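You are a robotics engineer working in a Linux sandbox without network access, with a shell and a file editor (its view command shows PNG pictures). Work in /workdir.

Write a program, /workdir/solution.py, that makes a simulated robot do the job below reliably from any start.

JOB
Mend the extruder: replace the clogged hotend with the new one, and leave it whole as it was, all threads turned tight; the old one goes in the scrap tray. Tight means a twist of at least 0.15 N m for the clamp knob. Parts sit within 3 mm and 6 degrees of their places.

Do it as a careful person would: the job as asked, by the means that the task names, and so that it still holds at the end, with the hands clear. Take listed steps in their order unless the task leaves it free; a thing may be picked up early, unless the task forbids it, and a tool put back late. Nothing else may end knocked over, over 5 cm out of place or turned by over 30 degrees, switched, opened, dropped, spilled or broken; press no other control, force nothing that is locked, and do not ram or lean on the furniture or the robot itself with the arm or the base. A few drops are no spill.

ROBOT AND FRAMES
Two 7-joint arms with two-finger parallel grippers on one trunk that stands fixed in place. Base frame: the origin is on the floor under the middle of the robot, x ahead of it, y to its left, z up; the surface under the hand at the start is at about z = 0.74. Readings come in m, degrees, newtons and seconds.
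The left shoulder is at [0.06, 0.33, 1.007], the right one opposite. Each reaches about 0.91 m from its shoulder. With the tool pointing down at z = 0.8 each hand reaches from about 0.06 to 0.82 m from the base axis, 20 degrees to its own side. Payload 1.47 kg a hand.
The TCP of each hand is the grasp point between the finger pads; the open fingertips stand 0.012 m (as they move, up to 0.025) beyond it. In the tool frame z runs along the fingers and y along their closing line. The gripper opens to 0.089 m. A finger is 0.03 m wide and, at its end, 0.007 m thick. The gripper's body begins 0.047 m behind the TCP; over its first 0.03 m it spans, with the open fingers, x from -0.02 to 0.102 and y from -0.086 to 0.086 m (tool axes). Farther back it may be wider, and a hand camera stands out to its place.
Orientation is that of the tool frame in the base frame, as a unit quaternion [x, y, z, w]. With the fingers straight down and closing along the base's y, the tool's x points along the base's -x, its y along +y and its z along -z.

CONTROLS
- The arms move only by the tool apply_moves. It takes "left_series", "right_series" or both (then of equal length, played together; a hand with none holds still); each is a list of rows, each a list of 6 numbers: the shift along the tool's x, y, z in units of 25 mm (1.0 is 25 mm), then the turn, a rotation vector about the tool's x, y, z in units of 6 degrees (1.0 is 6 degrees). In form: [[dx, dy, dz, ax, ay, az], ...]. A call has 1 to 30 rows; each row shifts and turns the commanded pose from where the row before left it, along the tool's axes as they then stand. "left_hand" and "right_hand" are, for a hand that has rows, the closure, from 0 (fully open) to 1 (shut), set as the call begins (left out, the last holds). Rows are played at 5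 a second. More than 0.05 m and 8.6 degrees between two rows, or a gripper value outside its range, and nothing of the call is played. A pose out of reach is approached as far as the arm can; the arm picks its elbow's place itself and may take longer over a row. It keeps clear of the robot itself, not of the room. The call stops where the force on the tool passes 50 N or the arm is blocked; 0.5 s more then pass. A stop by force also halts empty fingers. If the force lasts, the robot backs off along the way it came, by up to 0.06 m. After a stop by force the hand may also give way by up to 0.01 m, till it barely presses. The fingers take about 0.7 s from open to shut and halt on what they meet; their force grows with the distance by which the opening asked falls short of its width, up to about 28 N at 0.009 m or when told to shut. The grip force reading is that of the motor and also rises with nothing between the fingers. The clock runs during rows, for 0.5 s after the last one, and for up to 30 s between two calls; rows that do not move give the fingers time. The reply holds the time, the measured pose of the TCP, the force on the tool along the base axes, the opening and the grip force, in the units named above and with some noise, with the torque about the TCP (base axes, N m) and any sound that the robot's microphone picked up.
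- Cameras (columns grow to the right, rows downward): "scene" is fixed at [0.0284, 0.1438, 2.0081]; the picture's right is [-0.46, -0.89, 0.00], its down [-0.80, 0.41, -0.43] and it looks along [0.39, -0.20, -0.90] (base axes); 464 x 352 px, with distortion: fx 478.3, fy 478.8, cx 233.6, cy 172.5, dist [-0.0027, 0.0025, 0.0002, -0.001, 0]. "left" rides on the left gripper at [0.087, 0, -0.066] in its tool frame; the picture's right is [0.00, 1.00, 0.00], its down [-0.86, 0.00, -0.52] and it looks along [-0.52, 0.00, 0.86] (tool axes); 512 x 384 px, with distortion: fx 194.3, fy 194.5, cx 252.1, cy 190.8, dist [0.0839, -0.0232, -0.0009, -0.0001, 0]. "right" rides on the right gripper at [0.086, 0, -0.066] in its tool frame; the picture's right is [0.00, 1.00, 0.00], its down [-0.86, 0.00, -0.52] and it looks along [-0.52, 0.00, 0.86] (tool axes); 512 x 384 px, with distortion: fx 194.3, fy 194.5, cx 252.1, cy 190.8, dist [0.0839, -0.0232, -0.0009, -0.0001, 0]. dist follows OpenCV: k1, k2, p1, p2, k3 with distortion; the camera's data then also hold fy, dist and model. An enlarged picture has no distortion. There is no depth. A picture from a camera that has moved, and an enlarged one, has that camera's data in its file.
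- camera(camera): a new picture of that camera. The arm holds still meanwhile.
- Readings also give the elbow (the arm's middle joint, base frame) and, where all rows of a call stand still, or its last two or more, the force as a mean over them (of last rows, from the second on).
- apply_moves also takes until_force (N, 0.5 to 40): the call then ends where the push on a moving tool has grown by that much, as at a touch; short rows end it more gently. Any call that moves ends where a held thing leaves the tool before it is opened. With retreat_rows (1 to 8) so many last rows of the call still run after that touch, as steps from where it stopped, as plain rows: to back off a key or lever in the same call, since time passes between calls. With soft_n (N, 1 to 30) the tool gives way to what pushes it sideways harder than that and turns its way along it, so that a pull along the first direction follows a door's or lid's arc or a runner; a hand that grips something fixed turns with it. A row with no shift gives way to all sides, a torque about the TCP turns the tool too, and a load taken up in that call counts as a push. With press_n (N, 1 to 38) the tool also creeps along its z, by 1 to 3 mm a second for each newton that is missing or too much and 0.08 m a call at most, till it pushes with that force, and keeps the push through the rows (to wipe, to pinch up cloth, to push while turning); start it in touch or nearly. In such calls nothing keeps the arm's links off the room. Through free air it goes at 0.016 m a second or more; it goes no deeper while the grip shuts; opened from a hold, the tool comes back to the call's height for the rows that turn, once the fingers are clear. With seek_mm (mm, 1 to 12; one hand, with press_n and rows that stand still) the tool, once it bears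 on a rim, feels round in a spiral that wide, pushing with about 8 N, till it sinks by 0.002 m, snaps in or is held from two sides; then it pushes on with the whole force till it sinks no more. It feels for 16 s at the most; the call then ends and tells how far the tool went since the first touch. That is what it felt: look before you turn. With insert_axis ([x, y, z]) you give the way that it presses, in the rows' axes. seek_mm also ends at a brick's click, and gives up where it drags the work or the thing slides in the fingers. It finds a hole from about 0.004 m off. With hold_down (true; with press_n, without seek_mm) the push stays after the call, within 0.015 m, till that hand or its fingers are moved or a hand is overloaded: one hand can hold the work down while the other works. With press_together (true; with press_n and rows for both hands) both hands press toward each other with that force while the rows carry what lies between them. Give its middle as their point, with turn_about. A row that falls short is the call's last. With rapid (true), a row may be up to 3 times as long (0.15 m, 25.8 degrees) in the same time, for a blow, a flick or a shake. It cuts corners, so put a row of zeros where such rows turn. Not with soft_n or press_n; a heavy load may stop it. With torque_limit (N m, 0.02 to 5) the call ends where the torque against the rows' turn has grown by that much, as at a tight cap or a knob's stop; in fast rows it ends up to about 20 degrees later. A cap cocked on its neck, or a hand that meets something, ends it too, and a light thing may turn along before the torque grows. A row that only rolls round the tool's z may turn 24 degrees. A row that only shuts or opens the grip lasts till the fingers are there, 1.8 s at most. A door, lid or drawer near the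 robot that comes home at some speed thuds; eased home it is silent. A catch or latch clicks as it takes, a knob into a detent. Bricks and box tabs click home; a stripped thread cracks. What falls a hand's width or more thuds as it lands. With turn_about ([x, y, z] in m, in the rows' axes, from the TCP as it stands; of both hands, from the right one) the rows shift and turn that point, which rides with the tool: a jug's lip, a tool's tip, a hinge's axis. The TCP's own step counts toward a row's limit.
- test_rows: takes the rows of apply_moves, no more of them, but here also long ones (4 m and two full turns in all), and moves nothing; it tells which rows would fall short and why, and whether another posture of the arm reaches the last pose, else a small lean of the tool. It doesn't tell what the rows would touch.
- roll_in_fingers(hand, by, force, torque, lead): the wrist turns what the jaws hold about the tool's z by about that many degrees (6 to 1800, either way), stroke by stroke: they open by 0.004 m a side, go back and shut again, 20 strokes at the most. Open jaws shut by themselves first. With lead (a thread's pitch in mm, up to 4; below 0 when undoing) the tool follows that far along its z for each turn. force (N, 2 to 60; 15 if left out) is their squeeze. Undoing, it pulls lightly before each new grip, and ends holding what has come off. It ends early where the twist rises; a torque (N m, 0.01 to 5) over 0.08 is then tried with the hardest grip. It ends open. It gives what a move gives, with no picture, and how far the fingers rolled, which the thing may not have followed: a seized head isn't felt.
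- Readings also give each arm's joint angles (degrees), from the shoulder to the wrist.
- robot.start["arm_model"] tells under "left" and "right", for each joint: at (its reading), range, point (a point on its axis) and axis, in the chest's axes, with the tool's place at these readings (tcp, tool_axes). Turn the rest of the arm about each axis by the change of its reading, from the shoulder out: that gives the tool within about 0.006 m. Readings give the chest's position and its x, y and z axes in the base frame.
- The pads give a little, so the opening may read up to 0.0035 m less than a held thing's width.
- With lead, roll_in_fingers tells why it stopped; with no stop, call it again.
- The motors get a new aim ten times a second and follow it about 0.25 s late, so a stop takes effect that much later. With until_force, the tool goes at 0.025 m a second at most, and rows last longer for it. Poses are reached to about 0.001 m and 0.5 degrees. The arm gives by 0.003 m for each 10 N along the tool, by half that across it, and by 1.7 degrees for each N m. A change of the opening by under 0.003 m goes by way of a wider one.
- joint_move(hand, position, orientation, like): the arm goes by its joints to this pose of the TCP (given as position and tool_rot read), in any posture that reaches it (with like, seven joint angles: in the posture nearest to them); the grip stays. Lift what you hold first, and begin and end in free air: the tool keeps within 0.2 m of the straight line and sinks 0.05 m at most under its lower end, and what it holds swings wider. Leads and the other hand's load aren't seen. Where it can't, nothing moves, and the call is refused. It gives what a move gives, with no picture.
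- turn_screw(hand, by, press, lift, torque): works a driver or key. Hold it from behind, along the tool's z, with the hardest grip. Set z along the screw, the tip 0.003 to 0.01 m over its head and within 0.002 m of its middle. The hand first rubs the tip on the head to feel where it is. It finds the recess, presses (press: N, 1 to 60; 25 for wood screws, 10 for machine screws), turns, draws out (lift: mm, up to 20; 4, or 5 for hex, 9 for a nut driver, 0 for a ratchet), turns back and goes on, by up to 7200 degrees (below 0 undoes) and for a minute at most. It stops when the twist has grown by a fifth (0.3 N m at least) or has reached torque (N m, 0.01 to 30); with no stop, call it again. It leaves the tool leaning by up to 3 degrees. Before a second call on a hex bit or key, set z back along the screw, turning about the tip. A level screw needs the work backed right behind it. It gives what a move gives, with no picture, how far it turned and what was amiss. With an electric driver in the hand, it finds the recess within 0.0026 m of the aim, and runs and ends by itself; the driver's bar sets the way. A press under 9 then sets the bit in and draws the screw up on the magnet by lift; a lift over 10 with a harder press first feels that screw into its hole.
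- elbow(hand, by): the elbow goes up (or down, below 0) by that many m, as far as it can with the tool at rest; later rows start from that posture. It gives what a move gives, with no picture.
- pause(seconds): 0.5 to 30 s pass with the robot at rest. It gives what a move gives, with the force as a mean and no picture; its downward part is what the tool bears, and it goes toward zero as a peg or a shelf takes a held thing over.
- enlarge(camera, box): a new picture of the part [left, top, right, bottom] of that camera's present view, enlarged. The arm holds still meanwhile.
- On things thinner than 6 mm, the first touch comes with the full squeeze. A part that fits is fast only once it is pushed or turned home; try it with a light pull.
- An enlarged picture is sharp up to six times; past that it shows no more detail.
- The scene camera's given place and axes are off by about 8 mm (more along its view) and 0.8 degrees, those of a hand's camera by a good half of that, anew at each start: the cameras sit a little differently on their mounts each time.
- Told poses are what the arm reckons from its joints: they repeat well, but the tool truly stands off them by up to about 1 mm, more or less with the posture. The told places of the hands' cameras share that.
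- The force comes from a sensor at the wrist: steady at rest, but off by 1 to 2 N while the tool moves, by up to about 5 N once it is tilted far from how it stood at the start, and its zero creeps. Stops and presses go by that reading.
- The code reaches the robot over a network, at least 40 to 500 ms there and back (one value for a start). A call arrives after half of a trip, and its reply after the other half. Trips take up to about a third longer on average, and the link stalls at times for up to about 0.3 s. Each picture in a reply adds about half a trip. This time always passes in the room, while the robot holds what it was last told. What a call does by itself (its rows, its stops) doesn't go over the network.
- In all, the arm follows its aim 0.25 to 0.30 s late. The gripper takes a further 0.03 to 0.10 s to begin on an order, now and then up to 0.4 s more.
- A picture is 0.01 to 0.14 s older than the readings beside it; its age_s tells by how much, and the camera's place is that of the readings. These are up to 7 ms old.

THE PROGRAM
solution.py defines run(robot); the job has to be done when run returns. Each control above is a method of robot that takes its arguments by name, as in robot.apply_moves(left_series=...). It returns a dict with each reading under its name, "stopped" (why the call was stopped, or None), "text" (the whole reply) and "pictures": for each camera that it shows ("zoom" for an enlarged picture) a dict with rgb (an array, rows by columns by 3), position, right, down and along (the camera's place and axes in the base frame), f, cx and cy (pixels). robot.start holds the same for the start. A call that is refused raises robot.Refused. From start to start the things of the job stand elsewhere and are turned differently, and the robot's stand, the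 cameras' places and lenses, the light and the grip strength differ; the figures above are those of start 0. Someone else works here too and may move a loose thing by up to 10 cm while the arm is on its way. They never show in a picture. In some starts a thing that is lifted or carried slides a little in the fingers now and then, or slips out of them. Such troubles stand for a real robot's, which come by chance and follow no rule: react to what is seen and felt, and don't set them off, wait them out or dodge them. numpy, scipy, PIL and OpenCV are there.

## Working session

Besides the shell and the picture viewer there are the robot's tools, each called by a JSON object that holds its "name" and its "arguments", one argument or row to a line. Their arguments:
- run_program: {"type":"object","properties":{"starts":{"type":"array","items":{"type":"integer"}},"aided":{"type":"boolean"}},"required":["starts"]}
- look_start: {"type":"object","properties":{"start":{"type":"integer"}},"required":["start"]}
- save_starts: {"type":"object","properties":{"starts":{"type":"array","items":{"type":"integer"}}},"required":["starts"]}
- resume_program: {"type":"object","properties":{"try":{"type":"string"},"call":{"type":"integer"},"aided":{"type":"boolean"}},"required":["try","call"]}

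Start 0 reads:
clock: 0.0
left_position: [0.3785, 0.0989, 1.0902]
left_tool_rot: [-0.001, 1.0, -0.001, -0.001]
left_wrist_force: [0.0, 0.0, 0.0]
left_wrist_torque: [0.0, 0.0, 0.0]
left_finger_gap: 0.089
left_finger_force: 0.1
left_joint angles: [42.8, -16.4, -5.8, 113.4, -1.5, 82.8, -142.5]
left_elbow: [0.0402, 0.3561, 1.3031]
right_position: [0.4405, -0.3027, 1.0239]
right_tool_rot: [0.0, 1.0, -0.001, 0.0]
right_wrist_force: [0.0, 0.0, 0.0]
right_wrist_torque: [0.0, 0.0, 0.0]
right_finger_gap: 0.089
right_finger_force: 0.1
right_joint angles: [-64.7, -37.2, 53.7, 124.8, 29.5, 80.6, 157.4]
right_elbow: [0.0331, -0.174, 1.2589]
chest position: [-0.0001, 0.0001, 1.007]
chest axes: [[1.0, 0.0004, 0.0], [-0.0004, 1.0, 0.0], [0.0, 0.0, 1.0]]
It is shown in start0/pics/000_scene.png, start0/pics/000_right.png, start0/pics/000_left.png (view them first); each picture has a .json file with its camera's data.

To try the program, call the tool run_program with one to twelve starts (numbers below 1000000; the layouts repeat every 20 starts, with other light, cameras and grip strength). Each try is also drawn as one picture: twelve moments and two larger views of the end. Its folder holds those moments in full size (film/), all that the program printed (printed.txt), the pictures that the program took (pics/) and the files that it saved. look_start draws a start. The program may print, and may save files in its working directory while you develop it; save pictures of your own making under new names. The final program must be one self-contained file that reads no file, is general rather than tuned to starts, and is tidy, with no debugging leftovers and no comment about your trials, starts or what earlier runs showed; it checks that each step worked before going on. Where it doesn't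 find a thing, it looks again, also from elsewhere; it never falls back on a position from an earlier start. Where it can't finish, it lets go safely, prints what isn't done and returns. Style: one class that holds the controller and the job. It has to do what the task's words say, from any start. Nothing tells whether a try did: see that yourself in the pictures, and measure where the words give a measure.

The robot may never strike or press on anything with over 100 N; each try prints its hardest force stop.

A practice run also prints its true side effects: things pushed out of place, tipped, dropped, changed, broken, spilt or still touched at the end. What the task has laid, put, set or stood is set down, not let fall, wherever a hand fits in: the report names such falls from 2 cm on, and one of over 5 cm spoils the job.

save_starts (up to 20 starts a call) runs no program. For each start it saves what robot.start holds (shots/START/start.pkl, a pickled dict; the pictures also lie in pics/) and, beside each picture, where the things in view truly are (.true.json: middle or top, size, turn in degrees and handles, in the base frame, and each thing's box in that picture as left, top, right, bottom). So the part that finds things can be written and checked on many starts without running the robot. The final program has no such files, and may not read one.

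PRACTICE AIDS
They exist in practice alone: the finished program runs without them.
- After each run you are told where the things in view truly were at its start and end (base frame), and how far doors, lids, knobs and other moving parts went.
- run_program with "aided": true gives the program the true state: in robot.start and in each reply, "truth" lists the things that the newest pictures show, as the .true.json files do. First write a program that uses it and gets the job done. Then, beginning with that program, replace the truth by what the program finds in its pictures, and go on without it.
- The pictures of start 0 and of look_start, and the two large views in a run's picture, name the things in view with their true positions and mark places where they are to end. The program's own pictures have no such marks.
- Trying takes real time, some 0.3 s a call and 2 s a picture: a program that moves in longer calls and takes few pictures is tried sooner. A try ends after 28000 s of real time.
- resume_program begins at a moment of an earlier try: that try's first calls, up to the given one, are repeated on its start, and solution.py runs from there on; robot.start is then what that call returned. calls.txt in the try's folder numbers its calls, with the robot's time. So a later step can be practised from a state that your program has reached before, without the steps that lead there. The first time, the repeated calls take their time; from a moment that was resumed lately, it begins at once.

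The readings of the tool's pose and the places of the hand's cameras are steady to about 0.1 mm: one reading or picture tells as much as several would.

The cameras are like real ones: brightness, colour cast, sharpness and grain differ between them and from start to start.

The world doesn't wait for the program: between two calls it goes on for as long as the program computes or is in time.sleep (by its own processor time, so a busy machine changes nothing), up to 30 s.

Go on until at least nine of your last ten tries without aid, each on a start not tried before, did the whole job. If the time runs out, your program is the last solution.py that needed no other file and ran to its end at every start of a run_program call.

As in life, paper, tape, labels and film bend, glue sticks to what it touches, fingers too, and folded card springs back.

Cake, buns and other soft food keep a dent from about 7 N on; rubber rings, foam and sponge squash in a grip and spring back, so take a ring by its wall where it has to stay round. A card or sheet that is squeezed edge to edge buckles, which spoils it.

```bash
cd /workdir; ls -laR . | head -50; for f in start0/pics/*.json; do echo $f; cat $f; echo; done; nproc; free -g
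```

```text
.:
total 16
drwxr-xr-x  4 agent agent 4096 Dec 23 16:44 .
drwxr-xr-x 22 root  root  4096 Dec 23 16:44 ..
drwxr-xr-x  2 agent agent 4096 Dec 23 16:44 pics
drwxr-xr-x  3 agent agent 4096 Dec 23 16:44 start0

./pics:
total 8
drwxr-xr-x 2 agent agent 4096 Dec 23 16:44 .
drwxr-xr-x 4 agent agent 4096 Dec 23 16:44 ..

./start0:
total 12
drwxr-xr-x 3 agent agent 4096 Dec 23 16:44 .
drwxr-xr-x 4 agent agent 4096 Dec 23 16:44 ..
drwxr-xr-x 2 agent agent 4096 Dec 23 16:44 pics

./start0/pics:
total 824
drwxr-xr-x 2 agent agent   4096 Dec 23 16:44 .
drwxr-xr-x 3 agent agent   4096 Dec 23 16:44 ..
-rw-r--r-- 1 agent agent    276 Jan  1  1970 000_left.json
-rw-r--r-- 1 agent agent 310673 Jan  1  1970 000_left.png
-rw-r--r-- 1 agent agent    278 Jan  1  1970 000_right.json
-rw-r--r-- 1 agent agent 267608 Jan  1  1970 000_right.png
-rw-r--r-- 1 agent agent    275 Jan  1  1970 000_scene.json
-rw-r--r-- 1 agent agent 239323 Jan  1  1970 000_scene.png
start0/pics/000_left.json
{"position": [0.2913, 0.0986, 1.1579], "right": [-0.0021, 1.0, -0.003], "down": [0.8558, 0.0034, 0.5173], "along": [0.5173, -0.0014, -0.8558], "f": 194.3, "cx": 252.1, "cy": 190.8, "fy": 194.5, "dist": [0.0839, -0.0232, -0.0009, -0.0001, 0], "model": "radial", "age_s": 0.029}
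start0/pics/000_right.json
{"position": [0.3537, -0.3029, 1.0891], "right": [-0.0008, 1.0, -0.0022], "down": [0.8551, 0.0018, 0.5185], "along": [0.5185, -0.0014, -0.8551], "f": 194.3, "cx": 252.1, "cy": 190.8, "fy": 194.5, "dist": [0.0839, -0.0232, -0.0009, -0.0001, 0], "model": "radial", "age_s": 0.029}
start0/pics/000_scene.json
{"position": [0.0284, 0.1438, 2.0081], "right": [-0.4587, -0.8886, 0.0], "down": [-0.8006, 0.4133, -0.4338], "along": [0.3855, -0.199, -0.901], "f": 478.3, "cx": 233.6, "cy": 172.5, "fy": 478.8, "dist": [-0.0027, 0.0025, 0.0002, -0.001, 0], "model": "radial", "age_s": 0.046}
2
               total        used        free      shared  buff/cache   available
Mem:               3           0           3           0           0           3
Swap:              0           0           0
```

View /workdir/start0/pics/000_scene.png

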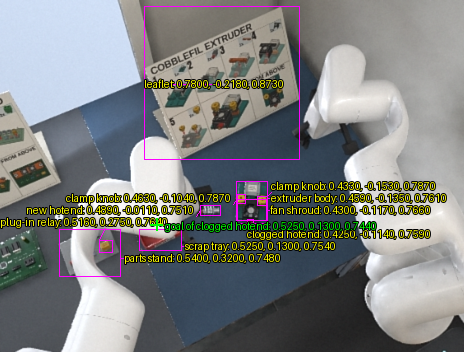

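View /workdir/start0/pics/000_right.png

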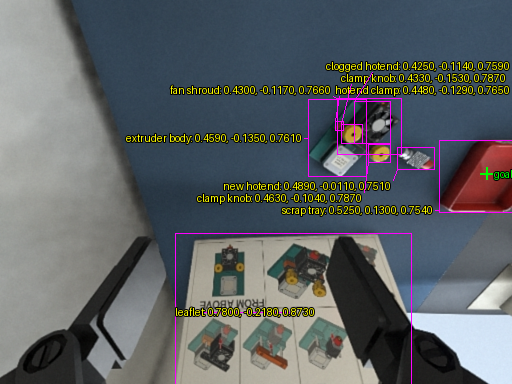

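View /workdir/start0/pics/000_left.png

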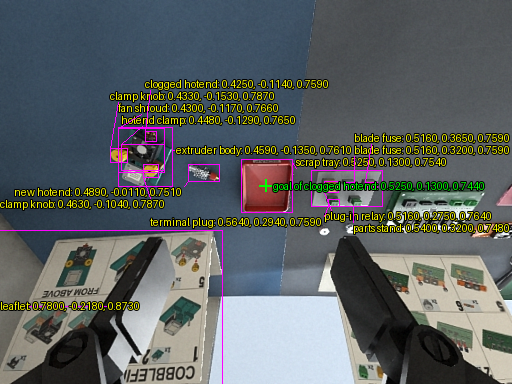

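{"name": "save_starts", "arguments": {
  "starts": [0,1,2,3,4,5,6,7,8,9,10,11,12,13,14,15,16,17,18,19]
}}

```text
shots/0: start.pkl, pics/000_scene.true.json, pics/000_right.true.json, pics/000_left.true.json
shots/1: start.pkl, pics/000_scene.true.json, pics/000_right.true.json, pics/000_left.true.json
shots/2: start.pkl, pics/000_scene.true.json, pics/000_right.true.json, pics/000_left.true.json
shots/3: start.pkl, pics/000_scene.true.json, pics/000_right.true.json, pics/000_left.true.json
shots/4: start.pkl, pics/000_scene.true.json, pics/000_right.true.json, pics/000_left.true.json
shots/5: start.pkl, pics/000_scene.true.json, pics/000_right.true.json, pics/000_left.true.json
shots/6: start.pkl, pics/000_scene.true.json, pics/000_right.true.json, pics/000_left.true.json
shots/7: start.pkl, pics/000_scene.true.json, pics/000_right.true.json, pics/000_left.true.json
shots/8: start.pkl, pics/000_scene.true.json, pics/000_right.true.json, pics/000_left.true.json
shots/9: start.pkl, pics/000_scene.true.json, pics/000_right.true.json, pics/000_left.true.json
shots/10: start.pkl, pics/000_scene.true.json, pics/000_right.true.json, pics/000_left.true.json
shots/11: start.pkl, pics/000_scene.true.json, pics/000_right.true.json, pics/000_left.true.json
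shots/12: start.pkl, pics/000_scene.true.json, pics/000_right.true.json, pics/000_left.true.json
shots/13: start.pkl, pics/000_scene.true.json, pics/000_right.true.json, pics/000_left.true.json
shots/14: start.pkl, pics/000_scene.true.json, pics/000_right.true.json, pics/000_left.true.json
shots/15: start.pkl, pics/000_scene.true.json, pics/000_right.true.json, pics/000_left.true.json
shots/16: start.pkl, pics/000_scene.true.json, pics/000_right.true.json, pics/000_left.true.json
shots/17: start.pkl, pics/000_scene.true.json, pics/000_right.true.json, pics/000_left.true.json
shots/18: start.pkl, pics/000_scene.true.json, pics/000_right.true.json, pics/000_left.true.json
shots/19: start.pkl, pics/000_scene.true.json, pics/000_right.true.json, pics/000_left.true.json
```

```bash
cd /workdir; ls shots/0 shots/0/pics; cat shots/0/pics/000_scene.true.json; echo; python3 -c "
import pickle
d=pickle.load(open('shots/0/start.pkl','rb'))
for k,v in d.items():
    if k=='pictures':
        for c,p in v.items(): print(c,{a:(b if a!='rgb' else b.shape) for a,b in p.items()})
    else: print(k,':',v)
"; python3 --version; pip list 2>/dev/null
```

```text
shots/0:
pics
start.pkl

shots/0/pics:
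000_left.json
000_left.png
000_left.true.json
000_right.json
000_right.png
000_right.true.json
000_scene.json
000_scene.png
000_scene.true.json
{"time_s": 0.0, "things": [{"name": "extruder body", "centre": [0.459, -0.135, 0.761], "size": [0.08, 0.103, 0.043], "yaw": -122.0, "tilt": 0, "foot_top_z": [0.74, 0.783], "box": [236, 181, 267, 220]}, {"name": "new hotend", "centre": [0.489, -0.011, 0.751], "size": [0.022, 0.068, 0.022], "yaw": 155.0, "tilt": 0, "foot_top_z": [0.74, 0.762], "box": [200, 205, 220, 215]}, {"name": "hotend clamp", "centre": [0.448, -0.129, 0.765], "size": [0.08, 0.012, 0.012], "yaw": -122.0, "tilt": 0, "foot_top_z": [0.759, 0.771]}, {"name": "fan shroud", "centre": [0.43, -0.117, 0.766], "size": [0.08, 0.057, 0.036], "yaw": -122.0, "tilt": 0, "foot_top_z": [0.748, 0.784], "box": [237, 199, 266, 223]}, {"name": "clamp knob", "centre": [0.463, -0.104, 0.787], "size": [0.023, 0.023, 0.022], "yaw": -122.0, "tilt": 0, "foot_top_z": [0.776, 0.798], "box": [237, 194, 245, 203]}, {"name": "clamp knob", "centre": [0.433, -0.153, 0.787], "size": [0.023, 0.023, 0.022], "yaw": -122.0, "tilt": 0, "foot_top_z": [0.776, 0.798], "box": [257, 196, 267, 205]}, {"name": "clogged hotend", "centre": [0.425, -0.114, 0.759], "size": [0.022, 0.068, 0.022], "yaw": -122.0, "tilt": 0, "foot_top_z": [0.748, 0.77], "box": [247, 219, 253, 224]}, {"name": "scrap", "top": [0.525, 0.13, 0.744], "size": [0.104, 0.124], "yaw": -90.0}, {"name": "scrap tray", "centre": [0.525, 0.13, 0.754], "size": [0.11, 0.13, 0.028], "yaw": -90.0, "tilt": 0, "foot_top_z": [0.74, 0.768], "box": [139, 229, 181, 250]}, {"name": "plug-in relay", "centre": [0.516, 0.275, 0.764], "size": [0.023, 0.015, 0.034], "yaw": -90.0, "tilt": 0, "foot_top_z": [0.747, 0.781], "box": [99, 240, 112, 252]}, {"name": "leaflet",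 "centre": [0.78, -0.218, 0.873], "size": [0.42, 0.193, 0.265], "yaw": -87.0, "tilt": 0, "foot_top_z": [0.74, 1.005], "box": [144, 6, 299, 159]}, {"name": "blade fuse", "centre": [0.516, 0.32, 0.759], "size": [0.019, 0.005, 0.019], "yaw": -90.0, "tilt": 0, "foot_top_z": [0.749, 0.768]}, {"name": "terminal plug", "centre": [0.564, 0.294, 0.759], "size": [0.017, 0.012, 0.023], "yaw": -90.0, "tilt": 0, "foot_top_z": [0.748, 0.771]}, {"name": "parts stand", "centre": [0.54, 0.32, 0.748], "size": [0.14, 0.096, 0.016], "yaw": -90.0, "tilt": 0, "foot_top_z": [0.74, 0.756], "box": [59, 229, 120, 276]}, {"name": "blade fuse", "centre": [0.516, 0.365, 0.759], "size": [0.019, 0.005, 0.019], "yaw": -90.0, "tilt": 0, "foot_top_z": [0.749, 0.768]}]}
stopped : None
text : clock: 0.0
left_position: [0.3785, 0.0989, 1.0902]
left_tool_rot: [-0.001, 1.0, -0.001, -0.001]
left_wrist_force: [0.0, 0.0, 0.0]
left_wrist_torque: [0.0, 0.0, 0.0]
left_finger_gap: 0.089
left_finger_force: 0.1
left_joint angles: [42.8, -16.4, -5.8, 113.4, -1.5, 82.8, -142.5]
left_elbow: [0.0402, 0.3561, 1.3031]
right_position: [0.4405, -0.3027, 1.0239]
right_tool_rot: [0.0, 1.0, -0.001, 0.0]
right_wrist_force: [0.0, 0.0, 0.0]
right_wrist_torque: [0.0, 0.0, 0.0]
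right_finger_gap: 0.089
right_finger_force: 0.1
right_joint angles: [-64.7, -37.2, 53.7, 124.8, 29.5, 80.6, 157.4]
right_elbow: [0.0331, -0.174, 1.2589]
chest position: [-0.0001, 0.0001, 1.007]
chest axes: [[1.0, 0.0004, 0.0], [-0.0004, 1.0, 0.0], [0.0, 0.0, 1.0]]
clock : 0.0
left_position : [0.3785, 0.0989, 1.0902]
left_tool_rot : [-0.001, 1.0, -0.001, -0.001]
left_wrist_force : [0.0, 0.0, 0.0]
left_wrist_torque : [0.0, 0.0, 0.0]
left_finger_gap : 0.089
left_finger_force : 0.1
left_joint angles : [42.8, -16.4, -5.8, 113.4, -1.5, 82.8, -142.5]
left_elbow : [0.0402, 0.3561, 1.3031]
right_position : [0.4405, -0.3027, 1.0239]
right_tool_rot : [0.0, 1.0, -0.001, 0.0]
right_wrist_force : [0.0, 0.0, 0.0]
right_wrist_torque : [0.0, 0.0, 0.0]
right_finger_gap : 0.089
right_finger_force : 0.1
right_joint angles : [-64.7, -37.2, 53.7, 124.8, 29.5, 80.6, 157.4]
right_elbow : [0.0331, -0.174, 1.2589]
chest position : [-0.0001, 0.0001, 1.007]
chest axes : [[1.0, 0.0004, 0.0], [-0.0004, 1.0, 0.0], [0.0, 0.0, 1.0]]
scene {'position': array([0.0284, 0.1438, 2.0081]), 'right': array([-0.4587, -0.8886,  0.    ]), 'down': array([-0.8006,  0.4133, -0.4338]), 'along': array([ 0.3855, -0.199 , -0.901 ]), 'f': 478.3, 'cx': 233.6, 'cy': 172.5, 'fy': 478.8, 'dist': array([-0.0027,  0.0025,  0.0002, -0.001 ,  0.    ]), 'model': 'radial', 'age_s': 0.046, 'rgb': (352, 464, 3)}
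right {'position': array([ 0.3537, -0.3029,  1.0891]), 'right': array([-8.0e-04,  1.0e+00, -2.2e-03]), 'down': array([0.8551, 0.0018, 0.5185]), 'along': array([ 0.5185, -0.0014, -0.8551]), 'f': 194.3, 'cx': 252.1, 'cy': 190.8, 'fy': 194.5, 'dist': array([ 0.0839, -0.0232, -0.0009, -0.0001,  0.    ]), 'model': 'radial', 'age_s': 0.029, 'rgb': (384, 512, 3)}
left {'position': array([0.2913, 0.0986, 1.1579]), 'right': array([-0.0021,  1.    , -0.003 ]), 'down': array([0.8558, 0.0034, 0.5173]), 'along': array([ 0.5173, -0.0014, -0.8558]), 'f': 194.3, 'cx': 252.1, 'cy': 190.8, 'fy': 194.5, 'dist': array([ 0.0839, -0.0232, -0.0009, -0.0001,  0.    ]), 'model': 'radial', 'age_s': 0.029, 'rgb': (384, 512, 3)}
arm_model : {'left': {'at': [42.8, -16.37, -5.79, 113.44, -1.52, 82.83, -142.49], 'range': [[-175.0, 175.0], [-116.0, 118.0], [-175.0, 175.0], [-3.0, 181.0], [-175.0, 175.0], [-95.0, 178.0], [-175.0, 175.0]], 'point': [[0.06, 0.33, 0.0], [0.06, 0.33, 0.0], [-0.0006, 0.3861, 0.2811], [0.0398, 0.3559, 0.2958], [0.3186, 0.1452, 0.3301], [0.3186, 0.1452, 0.3301], [0.3789, 0.0988, 0.2331]], 'axis': [[0.0, 0.0, -1.0], [0.6794, 0.7338, 0.0], [0.2068, -0.1915, -0.9595], [0.6049, 0.7958, -0.0284], [-0.7878, 0.6033, 0.1244], [0.6078, 0.7941, -0.0021], [0.0009, 0.002, 1.0]], 'slides': [False, False, False, False, False, False, False], 'tcp': [0.3787, 0.0986, 0.0833], 'tool_axes': [[-1.0, -0.0014, 0.0009], [-0.0014, 1.0, -0.002], [-0.0009, -0.002, -1.0]]}, 'right': {'at': [-64.69, -37.16, 53.68, 124.83, 29.5, 80.63, 157.4], 'range': [[-175.0, 175.0], [-116.0, 118.0], [-175.0, 175.0], [-3.0, 181.0], [-175.0, 175.0], [-95.0, 178.0], [-175.0, 175.0]], 'point': [[0.06, -0.33, 0.0], [0.06, -0.33, 0.0], [-0.0157, -0.17, 0.2335], [0.0332, -0.1743, 0.2523], [0.3699, -0.2731, 0.2635], [0.3699,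 -0.2731, 0.2635], [0.4402, -0.3025, 0.1666]], 'axis': [[0.0, 0.0, 1.0], [0.904, 0.4276, 0.0], [-0.2583, 0.5461, 0.7969], [0.2608, 0.8337, -0.4867], [0.9111, -0.3793, -0.1616], [0.3842, 0.9232, -0.0009], [0.0008, -0.0013, -1.0]], 'slides': [False, False, False, False, False, False, False], 'tcp': [0.4403, -0.3026, 0.0168], 'tool_axes': [[-1.0, -0.0001, -0.0008], [-0.0001, 1.0, -0.0013], [0.0008, -0.0013, -1.0]]}}
Python 3.13.15
```

```bash
cd /workdir; python3 -c "
import json,glob
for s in range(20):
    th={}
    for c in ['scene','left','right']:
        d=json.load(open(f'shots/{s}/pics/000_{c}.true.json'))
        for t in d['things']:
            th[(t['name'],tuple(t.get('centre',t.get('top'))))]=t
    print('---',s)
    import pickle
    d=pickle.load(open(f'shots/{s}/start.pkl','rb'))
    print(d['left_position'],d['right_position'],d['chest position'], d['pictures']['scene']['position'])
    for k,t in sorted(th.items()):
        print('  ',t['name'],k[1],t['size'],t['yaw'],t.get('tilt'),t.get('foot_top_z'), t.get('handles',''))
" > truth20.txt; grep -E "^---|^\[|extruder|new hot|scrap tray|leaflet|shroud" truth20.txt; python3 -c "
import numpy, scipy, cv2, PIL; print(numpy.__version__, scipy.__version__, cv2.__version__, PIL.__version__)
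import matplotlib"
```

```text
--- 0
[0.3785, 0.0989, 1.0902] [0.4405, -0.3027, 1.0239] [-0.0001, 0.0001, 1.007] [0.0284 0.1438 2.0081]
   extruder body (0.459, -0.135, 0.761) [0.08, 0.103, 0.043] -122.0 0 [0.74, 0.783] 
   fan shroud (0.43, -0.117, 0.766) [0.08, 0.057, 0.036] -122.0 0 [0.748, 0.784] 
   leaflet (0.78, -0.218, 0.873) [0.42, 0.193, 0.265] -87.0 0 [0.74, 1.005] 
   new hotend (0.489, -0.011, 0.751) [0.022, 0.068, 0.022] 155.0 0 [0.74, 0.762] 
   scrap tray (0.525, 0.13, 0.754) [0.11, 0.13, 0.028] -90.0 0 [0.74, 0.768] 
--- 1
[0.4627, -0.0107, 1.0727] [0.449, -0.4305, 1.0284] [0.0, -0.0, 1.007] [0.1786 0.6903 1.4963]
   extruder body (0.633, -0.284, 0.761) [0.08, 0.103, 0.043] -160.0 0 [0.74, 0.783] 
   fan shroud (0.622, -0.252, 0.766) [0.08, 0.057, 0.036] -160.0 0 [0.748, 0.784] 
   new hotend (0.562, -0.152, 0.751) [0.022, 0.068, 0.022] -151.0 0 [0.74, 0.762] 
   scrap tray (0.575, 0.03, 0.754) [0.11, 0.13, 0.028] -90.0 0 [0.74, 0.768] 
--- 2
[0.4442, 0.1317, 1.0144] [0.4364, -0.3082, 1.0019] [0.0001, -0.0001, 1.007] [ 0.4213 -0.1558  1.6627]
   extruder body (0.657, -0.17, 0.761) [0.08, 0.103, 0.043] -97.0 0 [0.74, 0.783] 
   fan shroud (0.623, -0.166, 0.766) [0.08, 0.057, 0.036] -97.0 0 [0.748, 0.784] 
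   new hotend (0.633, -0.023, 0.751) [0.022, 0.068, 0.022] 54.0 0 [0.74, 0.762] 
   scrap tray (0.575, 0.13, 0.754) [0.11, 0.13, 0.028] -90.0 0 [0.74, 0.768] 
--- 3
[0.3877, 0.0589, 1.065] [0.3938, -0.3606, 1.0648] [0.0, -0.0, 1.0071] [ 0.3343 -0.0184  1.7072]
   extruder body (0.559, -0.193, 0.761) [0.08, 0.103, 0.043] -153.0 0 [0.74, 0.783] 
   fan shroud (0.544, -0.163, 0.766) [0.08, 0.057, 0.036] -153.0 0 [0.748, 0.784] 
   new hotend (0.467, -0.035, 0.751) [0.022, 0.068, 0.022] -97.0 0 [0.74, 0.762] 
   scrap tray (0.44, 0.083, 0.754) [0.11, 0.13, 0.028] -57.0 0 [0.74, 0.768] 
--- 4
[0.4954, 0.2004, 0.9915] [0.3942, -0.2429, 1.0436] [-0.0002, -0.0, 1.007] [ 0.3253 -0.0346  1.6878]
   extruder body (0.628, -0.088, 0.761) [0.08, 0.103, 0.043] -19.0 0 [0.74, 0.783] 
   fan shroud (0.617, -0.12, 0.766) [0.08, 0.057, 0.036] -19.0 0 [0.748, 0.784] 
   new hotend (0.415, -0.01, 0.751) [0.022, 0.068, 0.022] 65.0 0 [0.74, 0.762] 
   scrap tray (0.525, 0.18, 0.754) [0.11, 0.13, 0.028] -90.0 0 [0.74, 0.768] 
--- 5
[0.4557, 0.0803, 1.0019] [0.4101, -0.2148, 1.026] [-0.0001, -0.0003, 1.0072] [0.3727 0.0301 1.6952]
   extruder body (0.531, -0.161, 0.761) [0.08, 0.103, 0.043] -127.0 0 [0.74, 0.783] 
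   fan shroud (0.504, -0.141, 0.766) [0.08, 0.057, 0.036] -127.0 0 [0.748, 0.784] 
   new hotend (0.576, 0.057, 0.751) [0.022, 0.068, 0.022] -29.0 0 [0.74, 0.762] 
   scrap tray (0.525, 0.18, 0.754) [0.11, 0.13, 0.028] -90.0 0 [0.74, 0.768] 
--- 6
[0.3883, 0.0468, 1.0529] [0.3619, -0.2884, 1.0815] [0.0, 0.0, 1.0069] [ 0.3183 -0.1393  1.6829]
   extruder body (0.469, -0.126, 0.761) [0.08, 0.103, 0.043] -93.0 0 [0.74, 0.783] 
   fan shroud (0.435, -0.124, 0.766) [0.08, 0.057, 0.036] -93.0 0 [0.748, 0.784] 
   new hotend (0.48, 0.109, 0.751) [0.022, 0.068, 0.022] 91.0 0 [0.74, 0.762] 
   scrap tray (0.607, 0.03, 0.754) [0.11, 0.13, 0.028] 91.0 0 [0.74, 0.768] 
--- 7
[0.381, 0.0901, 1.0616] [0.4116, -0.212, 1.0333] [-0.0002, 0.0002, 1.0069] [0.1858 0.1178 1.9635]
   extruder body (0.623, -0.154, 0.761) [0.08, 0.103, 0.043] -27.0 0 [0.74, 0.783] 
   fan shroud (0.608, -0.185, 0.766) [0.08, 0.057, 0.036] -27.0 0 [0.748, 0.784] 
   new hotend (0.666, 0.0, 0.751) [0.022, 0.068, 0.022] 166.0 0 [0.74, 0.762] 
   scrap tray (0.575, 0.18, 0.754) [0.11, 0.13, 0.028] -90.0 0 [0.74, 0.768] 
--- 8
[0.4867, 0.2203, 1.0042] [0.4526, -0.2835, 1.0112] [-0.0001, -0.0001, 1.0069] [ 0.3751 -0.011   1.6538]
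   extruder body (0.684, -0.086, 0.761) [0.08, 0.103, 0.043] -109.0 0 [0.74, 0.783] 
   fan shroud (0.652, -0.075, 0.766) [0.08, 0.057, 0.036] -109.0 0 [0.748, 0.784] 
   new hotend (0.555, -0.057, 0.751) [0.022, 0.068, 0.022] 130.0 0 [0.74, 0.762] 
   scrap tray (0.622, 0.107, 0.754) [0.11, 0.13, 0.028] 131.0 0 [0.74, 0.768] 
--- 9
[0.4338, 0.1622, 1.0389] [0.4422, -0.2992, 1.018] [0.0001, 0.0001, 1.007] [ 0.4226 -0.0464  1.6854]
   extruder body (0.719, -0.132, 0.761) [0.08, 0.103, 0.043] -89.0 0 [0.74, 0.783] 
   fan shroud (0.685, -0.133, 0.766) [0.08, 0.057, 0.036] -89.0 0 [0.748, 0.784] 
   new hotend (0.661, 0.019, 0.751) [0.022, 0.068, 0.022] 148.0 0 [0.74, 0.762] 
   scrap tray (0.675, 0.18, 0.754) [0.11, 0.13, 0.028] -90.0 0 [0.74, 0.768] 
--- 10
[0.3908, -0.0283, 1.093] [0.4113, -0.4817, 1.0932] [0.0001, 0.0001, 1.007] [ 0.2464 -0.3848  1.6761]
   extruder body (0.55, -0.281, 0.761) [0.08, 0.103, 0.043] -99.0 0 [0.74, 0.783] 
   fan shroud (0.516, -0.276, 0.766) [0.08, 0.057, 0.036] -99.0 0 [0.748, 0.784] 
   new hotend (0.406, -0.17, 0.751) [0.022, 0.068, 0.022] 48.0 0 [0.74, 0.762] 
   scrap tray (0.572, -0.065, 0.754) [0.11, 0.13, 0.028] 54.0 0 [0.74, 0.768] 
--- 11
[0.3902, 0.0343, 1.0509] [0.4498, -0.4563, 1.0025] [0.0, 0.0001, 1.007] [ 0.256  -0.489   2.0139]
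   extruder body (0.593, -0.252, 0.761) [0.08, 0.103, 0.043] -7.0 0 [0.74, 0.783] 
   fan shroud (0.589, -0.286, 0.766) [0.08, 0.057, 0.036] -7.0 0 [0.748, 0.784] 
   new hotend (0.689, -0.229, 0.751) [0.022, 0.068, 0.022] 89.0 0 [0.74, 0.762] 
   scrap tray (0.606, -0.014, 0.754) [0.11, 0.13, 0.028] 125.0 0 [0.74, 0.768] 
--- 12
[0.4519, 0.0994, 1.0163] [0.3666, -0.2826, 1.0768] [0.0, -0.0, 1.0071] [ 0.3102 -0.1908  2.0242]
   extruder body (0.651, -0.197, 0.761) [0.08, 0.103, 0.043] -72.0 0 [0.74, 0.783] 
   fan shroud (0.619, -0.207, 0.766) [0.08, 0.057, 0.036] -72.0 0 [0.748, 0.784] 
   new hotend (0.522, -0.132, 0.751) [0.022, 0.068, 0.022] 174.0 0 [0.74, 0.762] 
   scrap tray (0.625, 0.08, 0.754) [0.11, 0.13, 0.028] -90.0 0 [0.74, 0.768] 
--- 13
[0.4285, 0.1746, 1.0351] [0.4283, -0.1767, 1.0218] [0.0, -0.0001, 1.0073] [ 0.3728 -0.1993  1.6859]
   extruder body (0.701, -0.083, 0.761) [0.08, 0.103, 0.043] -74.0 0 [0.74, 0.783] 
   fan shroud (0.669, -0.093, 0.766) [0.08, 0.057, 0.036] -74.0 0 [0.748, 0.784] 
   new hotend (0.513, -0.061, 0.751) [0.022, 0.068, 0.022] 150.0 0 [0.74, 0.762] 
   scrap tray (0.625, 0.18, 0.754) [0.11, 0.13, 0.028] -90.0 0 [0.74, 0.768] 
--- 14
[0.4349, 0.1591, 0.9974] [0.4362, -0.1547, 1.05] [-0.0002, -0.0, 1.0071] [ 0.1673 -0.0598  1.9912]
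   extruder body (0.575, -0.043, 0.761) [0.08, 0.103, 0.043] -85.0 0 [0.74, 0.783] 
   fan shroud (0.541, -0.046, 0.766) [0.08, 0.057, 0.036] -85.0 0 [0.748, 0.784] 
   new hotend (0.554, 0.045, 0.751) [0.022, 0.068, 0.022] -99.0 0 [0.74, 0.762] 
   scrap tray (0.471, 0.152, 0.754) [0.11, 0.13, 0.028] -99.0 0 [0.74, 0.768] 
--- 15
[0.448, 0.1153, 1.0058] [0.431, -0.3151, 1.0547] [-0.0, 0.0001, 1.0069] [ 0.2184 -0.1679  1.6641]
   extruder body (0.623, -0.129, 0.761) [0.08, 0.103, 0.043] -60.0 0 [0.74, 0.783] 
   fan shroud (0.593, -0.147, 0.766) [0.08, 0.057, 0.036] -60.0 0 [0.748, 0.784] 
   new hotend (0.481, -0.12, 0.751) [0.022, 0.068, 0.022] -175.0 0 [0.74, 0.762] 
   scrap tray (0.511, 0.08, 0.754) [0.11, 0.13, 0.028] -158.0 0 [0.74, 0.768] 
--- 16
[0.3684, 0.1328, 1.089] [0.4092, -0.2162, 1.0694] [0.0001, 0.0001, 1.007] [0.377  0.0882 1.6903]
   extruder body (0.547, -0.111, 0.761) [0.08, 0.103, 0.043] -126.0 0 [0.74, 0.783] 
   fan shroud (0.52, -0.092, 0.766) [0.08, 0.057, 0.036] -126.0 0 [0.748, 0.784] 
   new hotend (0.644, 0.045, 0.751) [0.022, 0.068, 0.022] 68.0 0 [0.74, 0.762] 
   scrap tray (0.519, 0.15, 0.754) [0.11, 0.13, 0.028] 171.0 0 [0.74, 0.768] 
--- 17
[0.3895, 0.0418, 1.0924] [0.3847, -0.383, 1.0787] [0.0001, 0.0, 1.007] [0.1432 0.885  1.1654]
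   extruder body (0.52, -0.202, 0.761) [0.08, 0.103, 0.043] -75.0 0 [0.74, 0.783] 
   fan shroud (0.487, -0.211, 0.766) [0.08, 0.057, 0.036] -75.0 0 [0.748, 0.784] 
   new hotend (0.617, -0.081, 0.751) [0.022, 0.068, 0.022] 89.0 0 [0.74, 0.762] 
   scrap tray (0.563, 0.03, 0.754) [0.11, 0.13, 0.028] 152.0 0 [0.74, 0.768] 
--- 18
[0.3843, 0.0744, 1.0759] [0.4836, -0.3801, 1.0341] [0.0, 0.0, 1.007] [ 0.1198 -0.2482  2.0296]
   extruder body (0.693, -0.18, 0.761) [0.08, 0.103, 0.043] -49.0 0 [0.74, 0.783] 
   fan shroud (0.667, -0.203, 0.766) [0.08, 0.057, 0.036] -49.0 0 [0.748, 0.784] 
   new hotend (0.709, -0.044, 0.751) [0.022, 0.068, 0.022] 3.0 0 [0.74, 0.762] 
   scrap tray (0.515, -0.19, 0.754) [0.11, 0.13, 0.028] -19.0 0 [0.74, 0.768] 
--- 19
[0.4599, 0.0507, 0.9957] [0.421, -0.4819, 1.0692] [-0.0001, -0.0, 1.007] [0.1817 0.4934 1.0332]
   extruder body (0.603, -0.282, 0.761) [0.08, 0.103, 0.043] -114.0 0 [0.74, 0.783] 
   fan shroud (0.572, -0.268, 0.766) [0.08, 0.057, 0.036] -114.0 0 [0.748, 0.784] 
   new hotend (0.522, -0.146, 0.751) [0.022, 0.068, 0.022] -143.0 0 [0.74, 0.762] 
   scrap tray (0.524, 0.014, 0.754) [0.11, 0.13, 0.028] 97.0 0 [0.74, 0.768] 
2.3.5 1.16.1 4.12.0 12.3.0Traceback (most recent call last):
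  File "<string>", line 3, in <module>
    import matplotlib
ModuleNotFoundError: No module named 'matplotlib'
```

```bash
cd /workdir; python3 -c "
import cv2,numpy as np
for n,r in enumerate([range(0,12),range(12,20)]):
    ims=[cv2.imread(f'shots/{s}/pics/000_scene.png') for s in r]
    for s,i in zip(r,ims): cv2.putText(i,str(s),(5,25),0,0.9,(0,0,255),2)
    rows=[np.hstack(ims[i:i+4]) for i in range(0,len(ims),4)]
    cv2.imwrite(f'pics/scenes{n}.png',np.vstack(rows))
"
```

```text
(no output)
```

View /workdir/pics/scenes0.png

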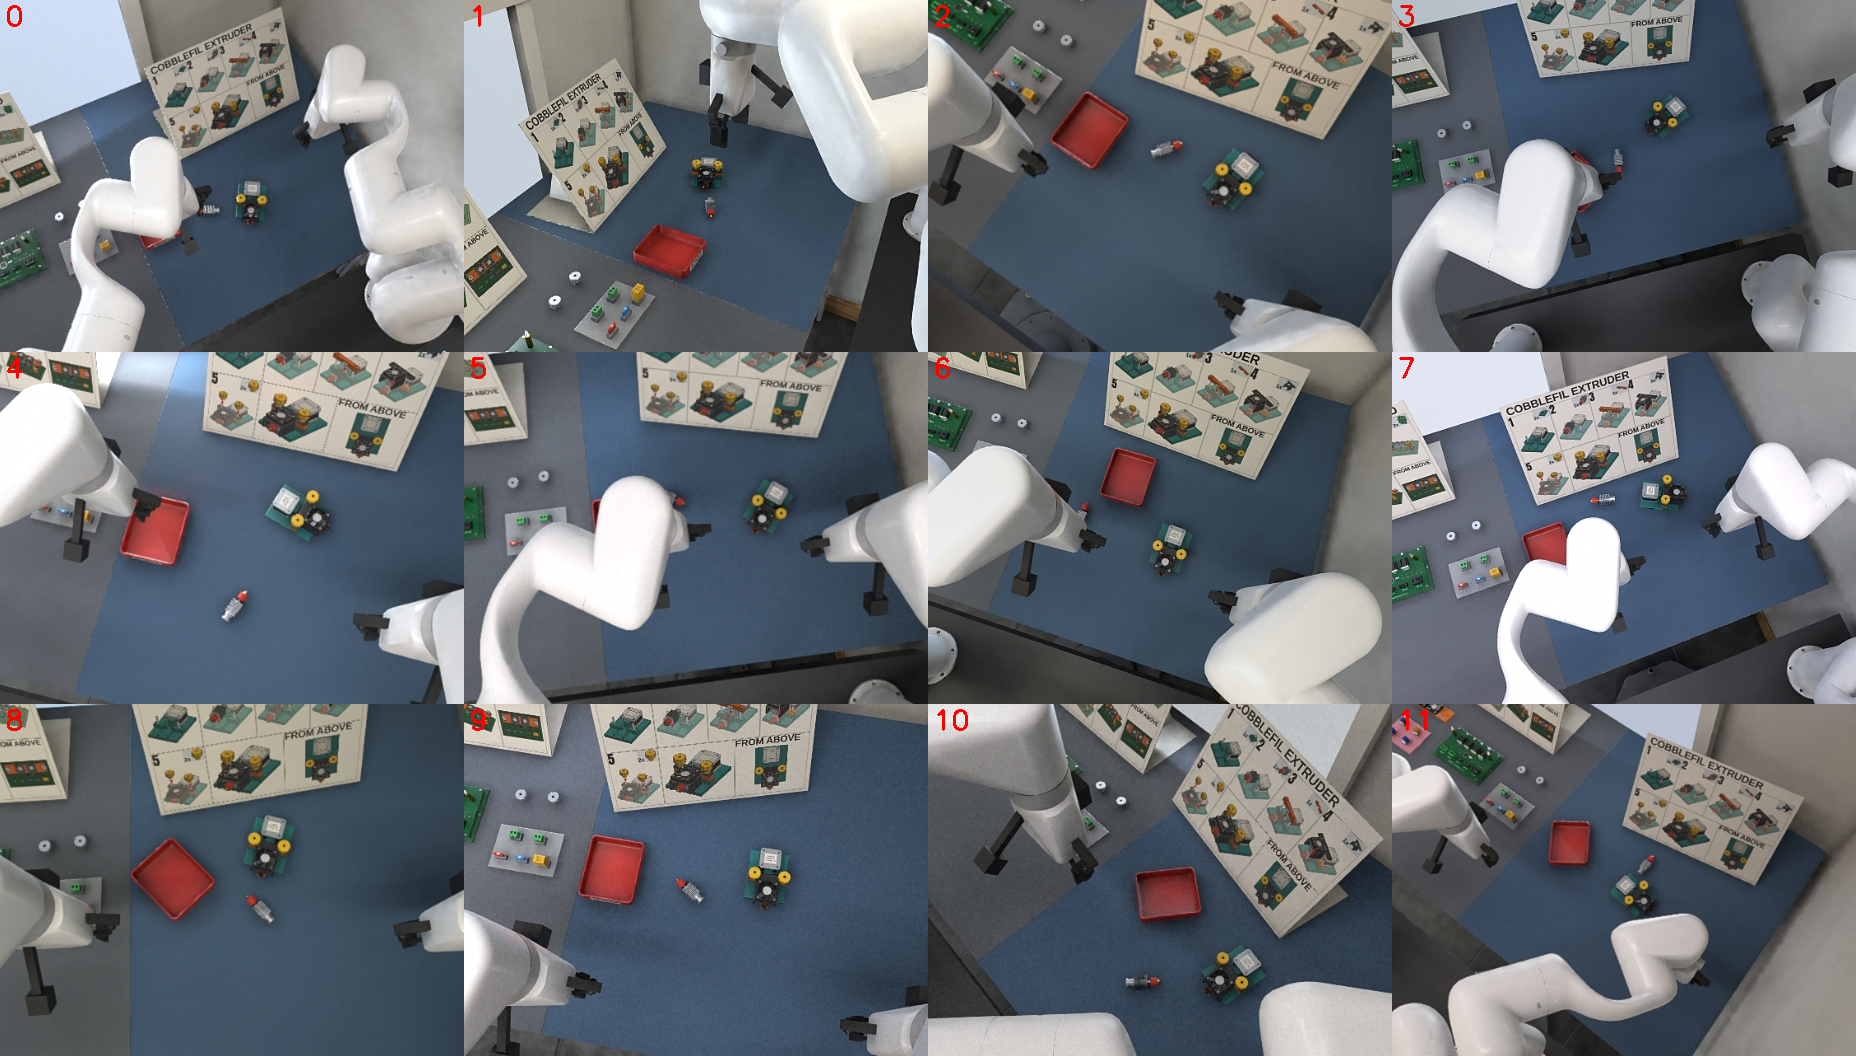

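View /workdir/pics/scenes1.png

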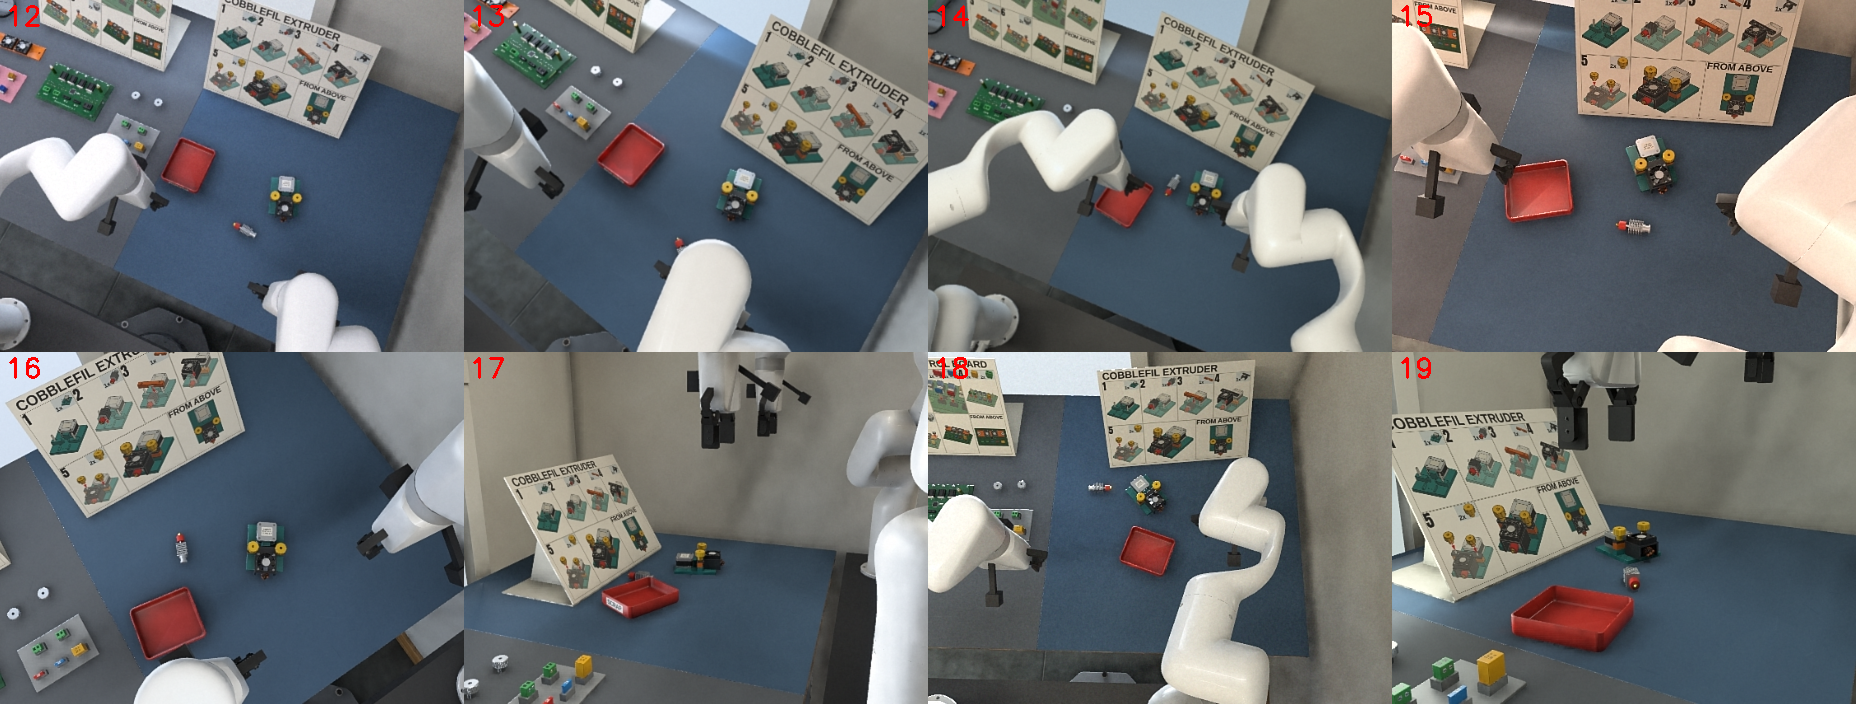

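```bash
mkdir -p /workdir/dev; cd /workdir; cat > dev/base.py <<'EOF'
import numpy as np, cv2, pickle, json
from scipy.spatial.transform import Rotation as Rot

def down(yaw):
    """Tool axes for fingers straight down; yaw 0: camera on the robot's side."""
    return Rot.from_euler('z', yaw, degrees=True).as_matrix() @ np.diag([-1., 1., -1.])

class Base:
    def __init__(self, robot):
        self.robot = robot
        self.last = robot.start
        self.n = 0
        self.cmd = {h: self.pose(h) for h in ('left', 'right')}
    def pose(self, h):
        return np.array(self.last[h + '_position']), Rot.from_quat(self.last[h + '_tool_rot']).as_matrix()
    def call(self, name, **kw):
        r = getattr(self.robot, name)(**kw)
        if 'left_position' in r or 'right_position' in r:
            self.last = {**self.last, **r}
        return r
    def rows(self, h, p, R, step=0.03, turn=8.0, start=None):
        p0, R0 = start or self.pose(h)
        rv = Rot.from_matrix(R0.T @ R).as_rotvec()
        n = int(max(1, np.ceil(np.linalg.norm(p - p0) / step), np.ceil(np.degrees(np.linalg.norm(rv)) / turn)))
        out = []
        for i in range(n):
            Ri = R0 @ Rot.from_rotvec(rv * i / n).as_matrix()
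            out.append([*(Ri.T @ (p - p0) / n / 0.025), *(np.degrees(rv) / n / 6)])
        return [[float(v) for v in r] for r in out]
    def move(self, h, p, R=None, step=0.03, turn=8.0, grip=None, **kw):
        if R is None: R = self.pose(h)[1]
        rows = self.rows(h, np.array(p, float), R, step, turn)
        if grip is not None: kw[h + '_hand'] = grip
        for i in range(0, len(rows), 30):
            r = self.call('apply_moves', **{h + '_series': rows[i:i + 30]}, **kw)
            if r['stopped']: break
        return r
    def grip(self, h, g, n=1):
        return self.call('apply_moves', **{h + '_series': [[0] * 6] * n, h + '_hand': g})
    def snap(self, cam, name, box=None):
        if box is None:
            r = self.call('camera', camera=cam); pic = r['pictures'][cam]
        else:
            r = self.call('enlarge', camera=cam, box=[int(b) for b in box]); pic = r['pictures']['zoom']
        pickle.dump(dict(pic=pic, truth=r.get('truth'), last={k: v for k, v in self.last.items() if k != 'pictures'}), open(name + '.pkl', 'wb'))
        cv2.imwrite(name + '.png', pic['rgb'][..., ::-1])
        return pic
    def project(self, pic, P):
        d = np.atleast_2d(P) - pic['position']
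        x = d @ pic['right'] / (d @ pic['along']); y = d @ pic['down'] / (d @ pic['along'])
        if pic.get('dist') is not None:
            k1, k2, p1, p2, k3 = pic['dist']; r2 = x * x + y * y; s = 1 + k1 * r2 + k2 * r2 ** 2 + k3 * r2 ** 3
            x, y = x * s + 2 * p1 * x * y + p2 * (r2 + 2 * x * x), y * s + p1 * (r2 + 2 * y * y) + 2 * p2 * x * y
        return np.stack([pic['f'] * x + pic['cx'], pic.get('fy', pic['f']) * y + pic['cy']], -1)
    def thing(self, name, r=None):
        t = (r or self.robot.start)['truth']
        if isinstance(t, dict): t = t.get('things', t)
        return [x for x in t if x['name'] == name]
    def say(self, tag, r, h='right'):
        print(tag, 't', r.get('clock'), 'p', r.get(h + '_position'), 'F', r.get(h + '_wrist_force'), 'T', r.get(h + '_wrist_torque'), 'gap', r.get(h + '_finger_gap'), r.get(h + '_finger_force'), 'stop', r['stopped'])
EOF
cat > dev/e1.py <<'EOF'
def run(robot):
    b = Base(robot)
    print(robot.start['truth'])
    b.snap('scene', 'leaf', [180, 0, 410, 130])
    b.snap('scene', 'leaf_a', [180, 0, 300, 65])
    b.snap('scene', 'leaf_b', [285, 0, 405, 65])
    b.snap('scene', 'leaf_c', [180, 55, 300, 125])
    b.snap('scene', 'leaf_d', [285, 55, 405, 125])
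    e = b.thing('extruder body')[0]
    c = np.array(e['centre']); yaw = e['yaw'] + 90
    r = b.move('right', c + [-0.02, 0, 0.12], down(yaw))
    print(r['text']); print(r.keys(), r['pictures'].keys())
    p = b.snap('right', 'v0')
    u, v = b.project(p, c)[0]
    q = b.snap('right', 'v0z', [u - 80, v - 80, u + 80, v + 80])
    print({k: v for k, v in q.items() if k != 'rgb'}, q['rgb'].shape)
    print(b.last['text'])
    for k, a in enumerate([-90, -45, 45, 90]):
        R = down(yaw + a)
        r = b.move('right', c + [0, 0, 0.07] + R[:, 0] * 0.03, R)
        b.say('view', r); print(r['right_joint angles'])
        p = b.snap('right', f'v{k+1}')
        u, v = b.project(p, c)[0]
        b.snap('right', f'v{k+1}z', [u - 100, v - 75, u + 100, v + 75])
EOF
cat dev/base.py dev/e1.py > solution.py
```

```text
(no output)
```

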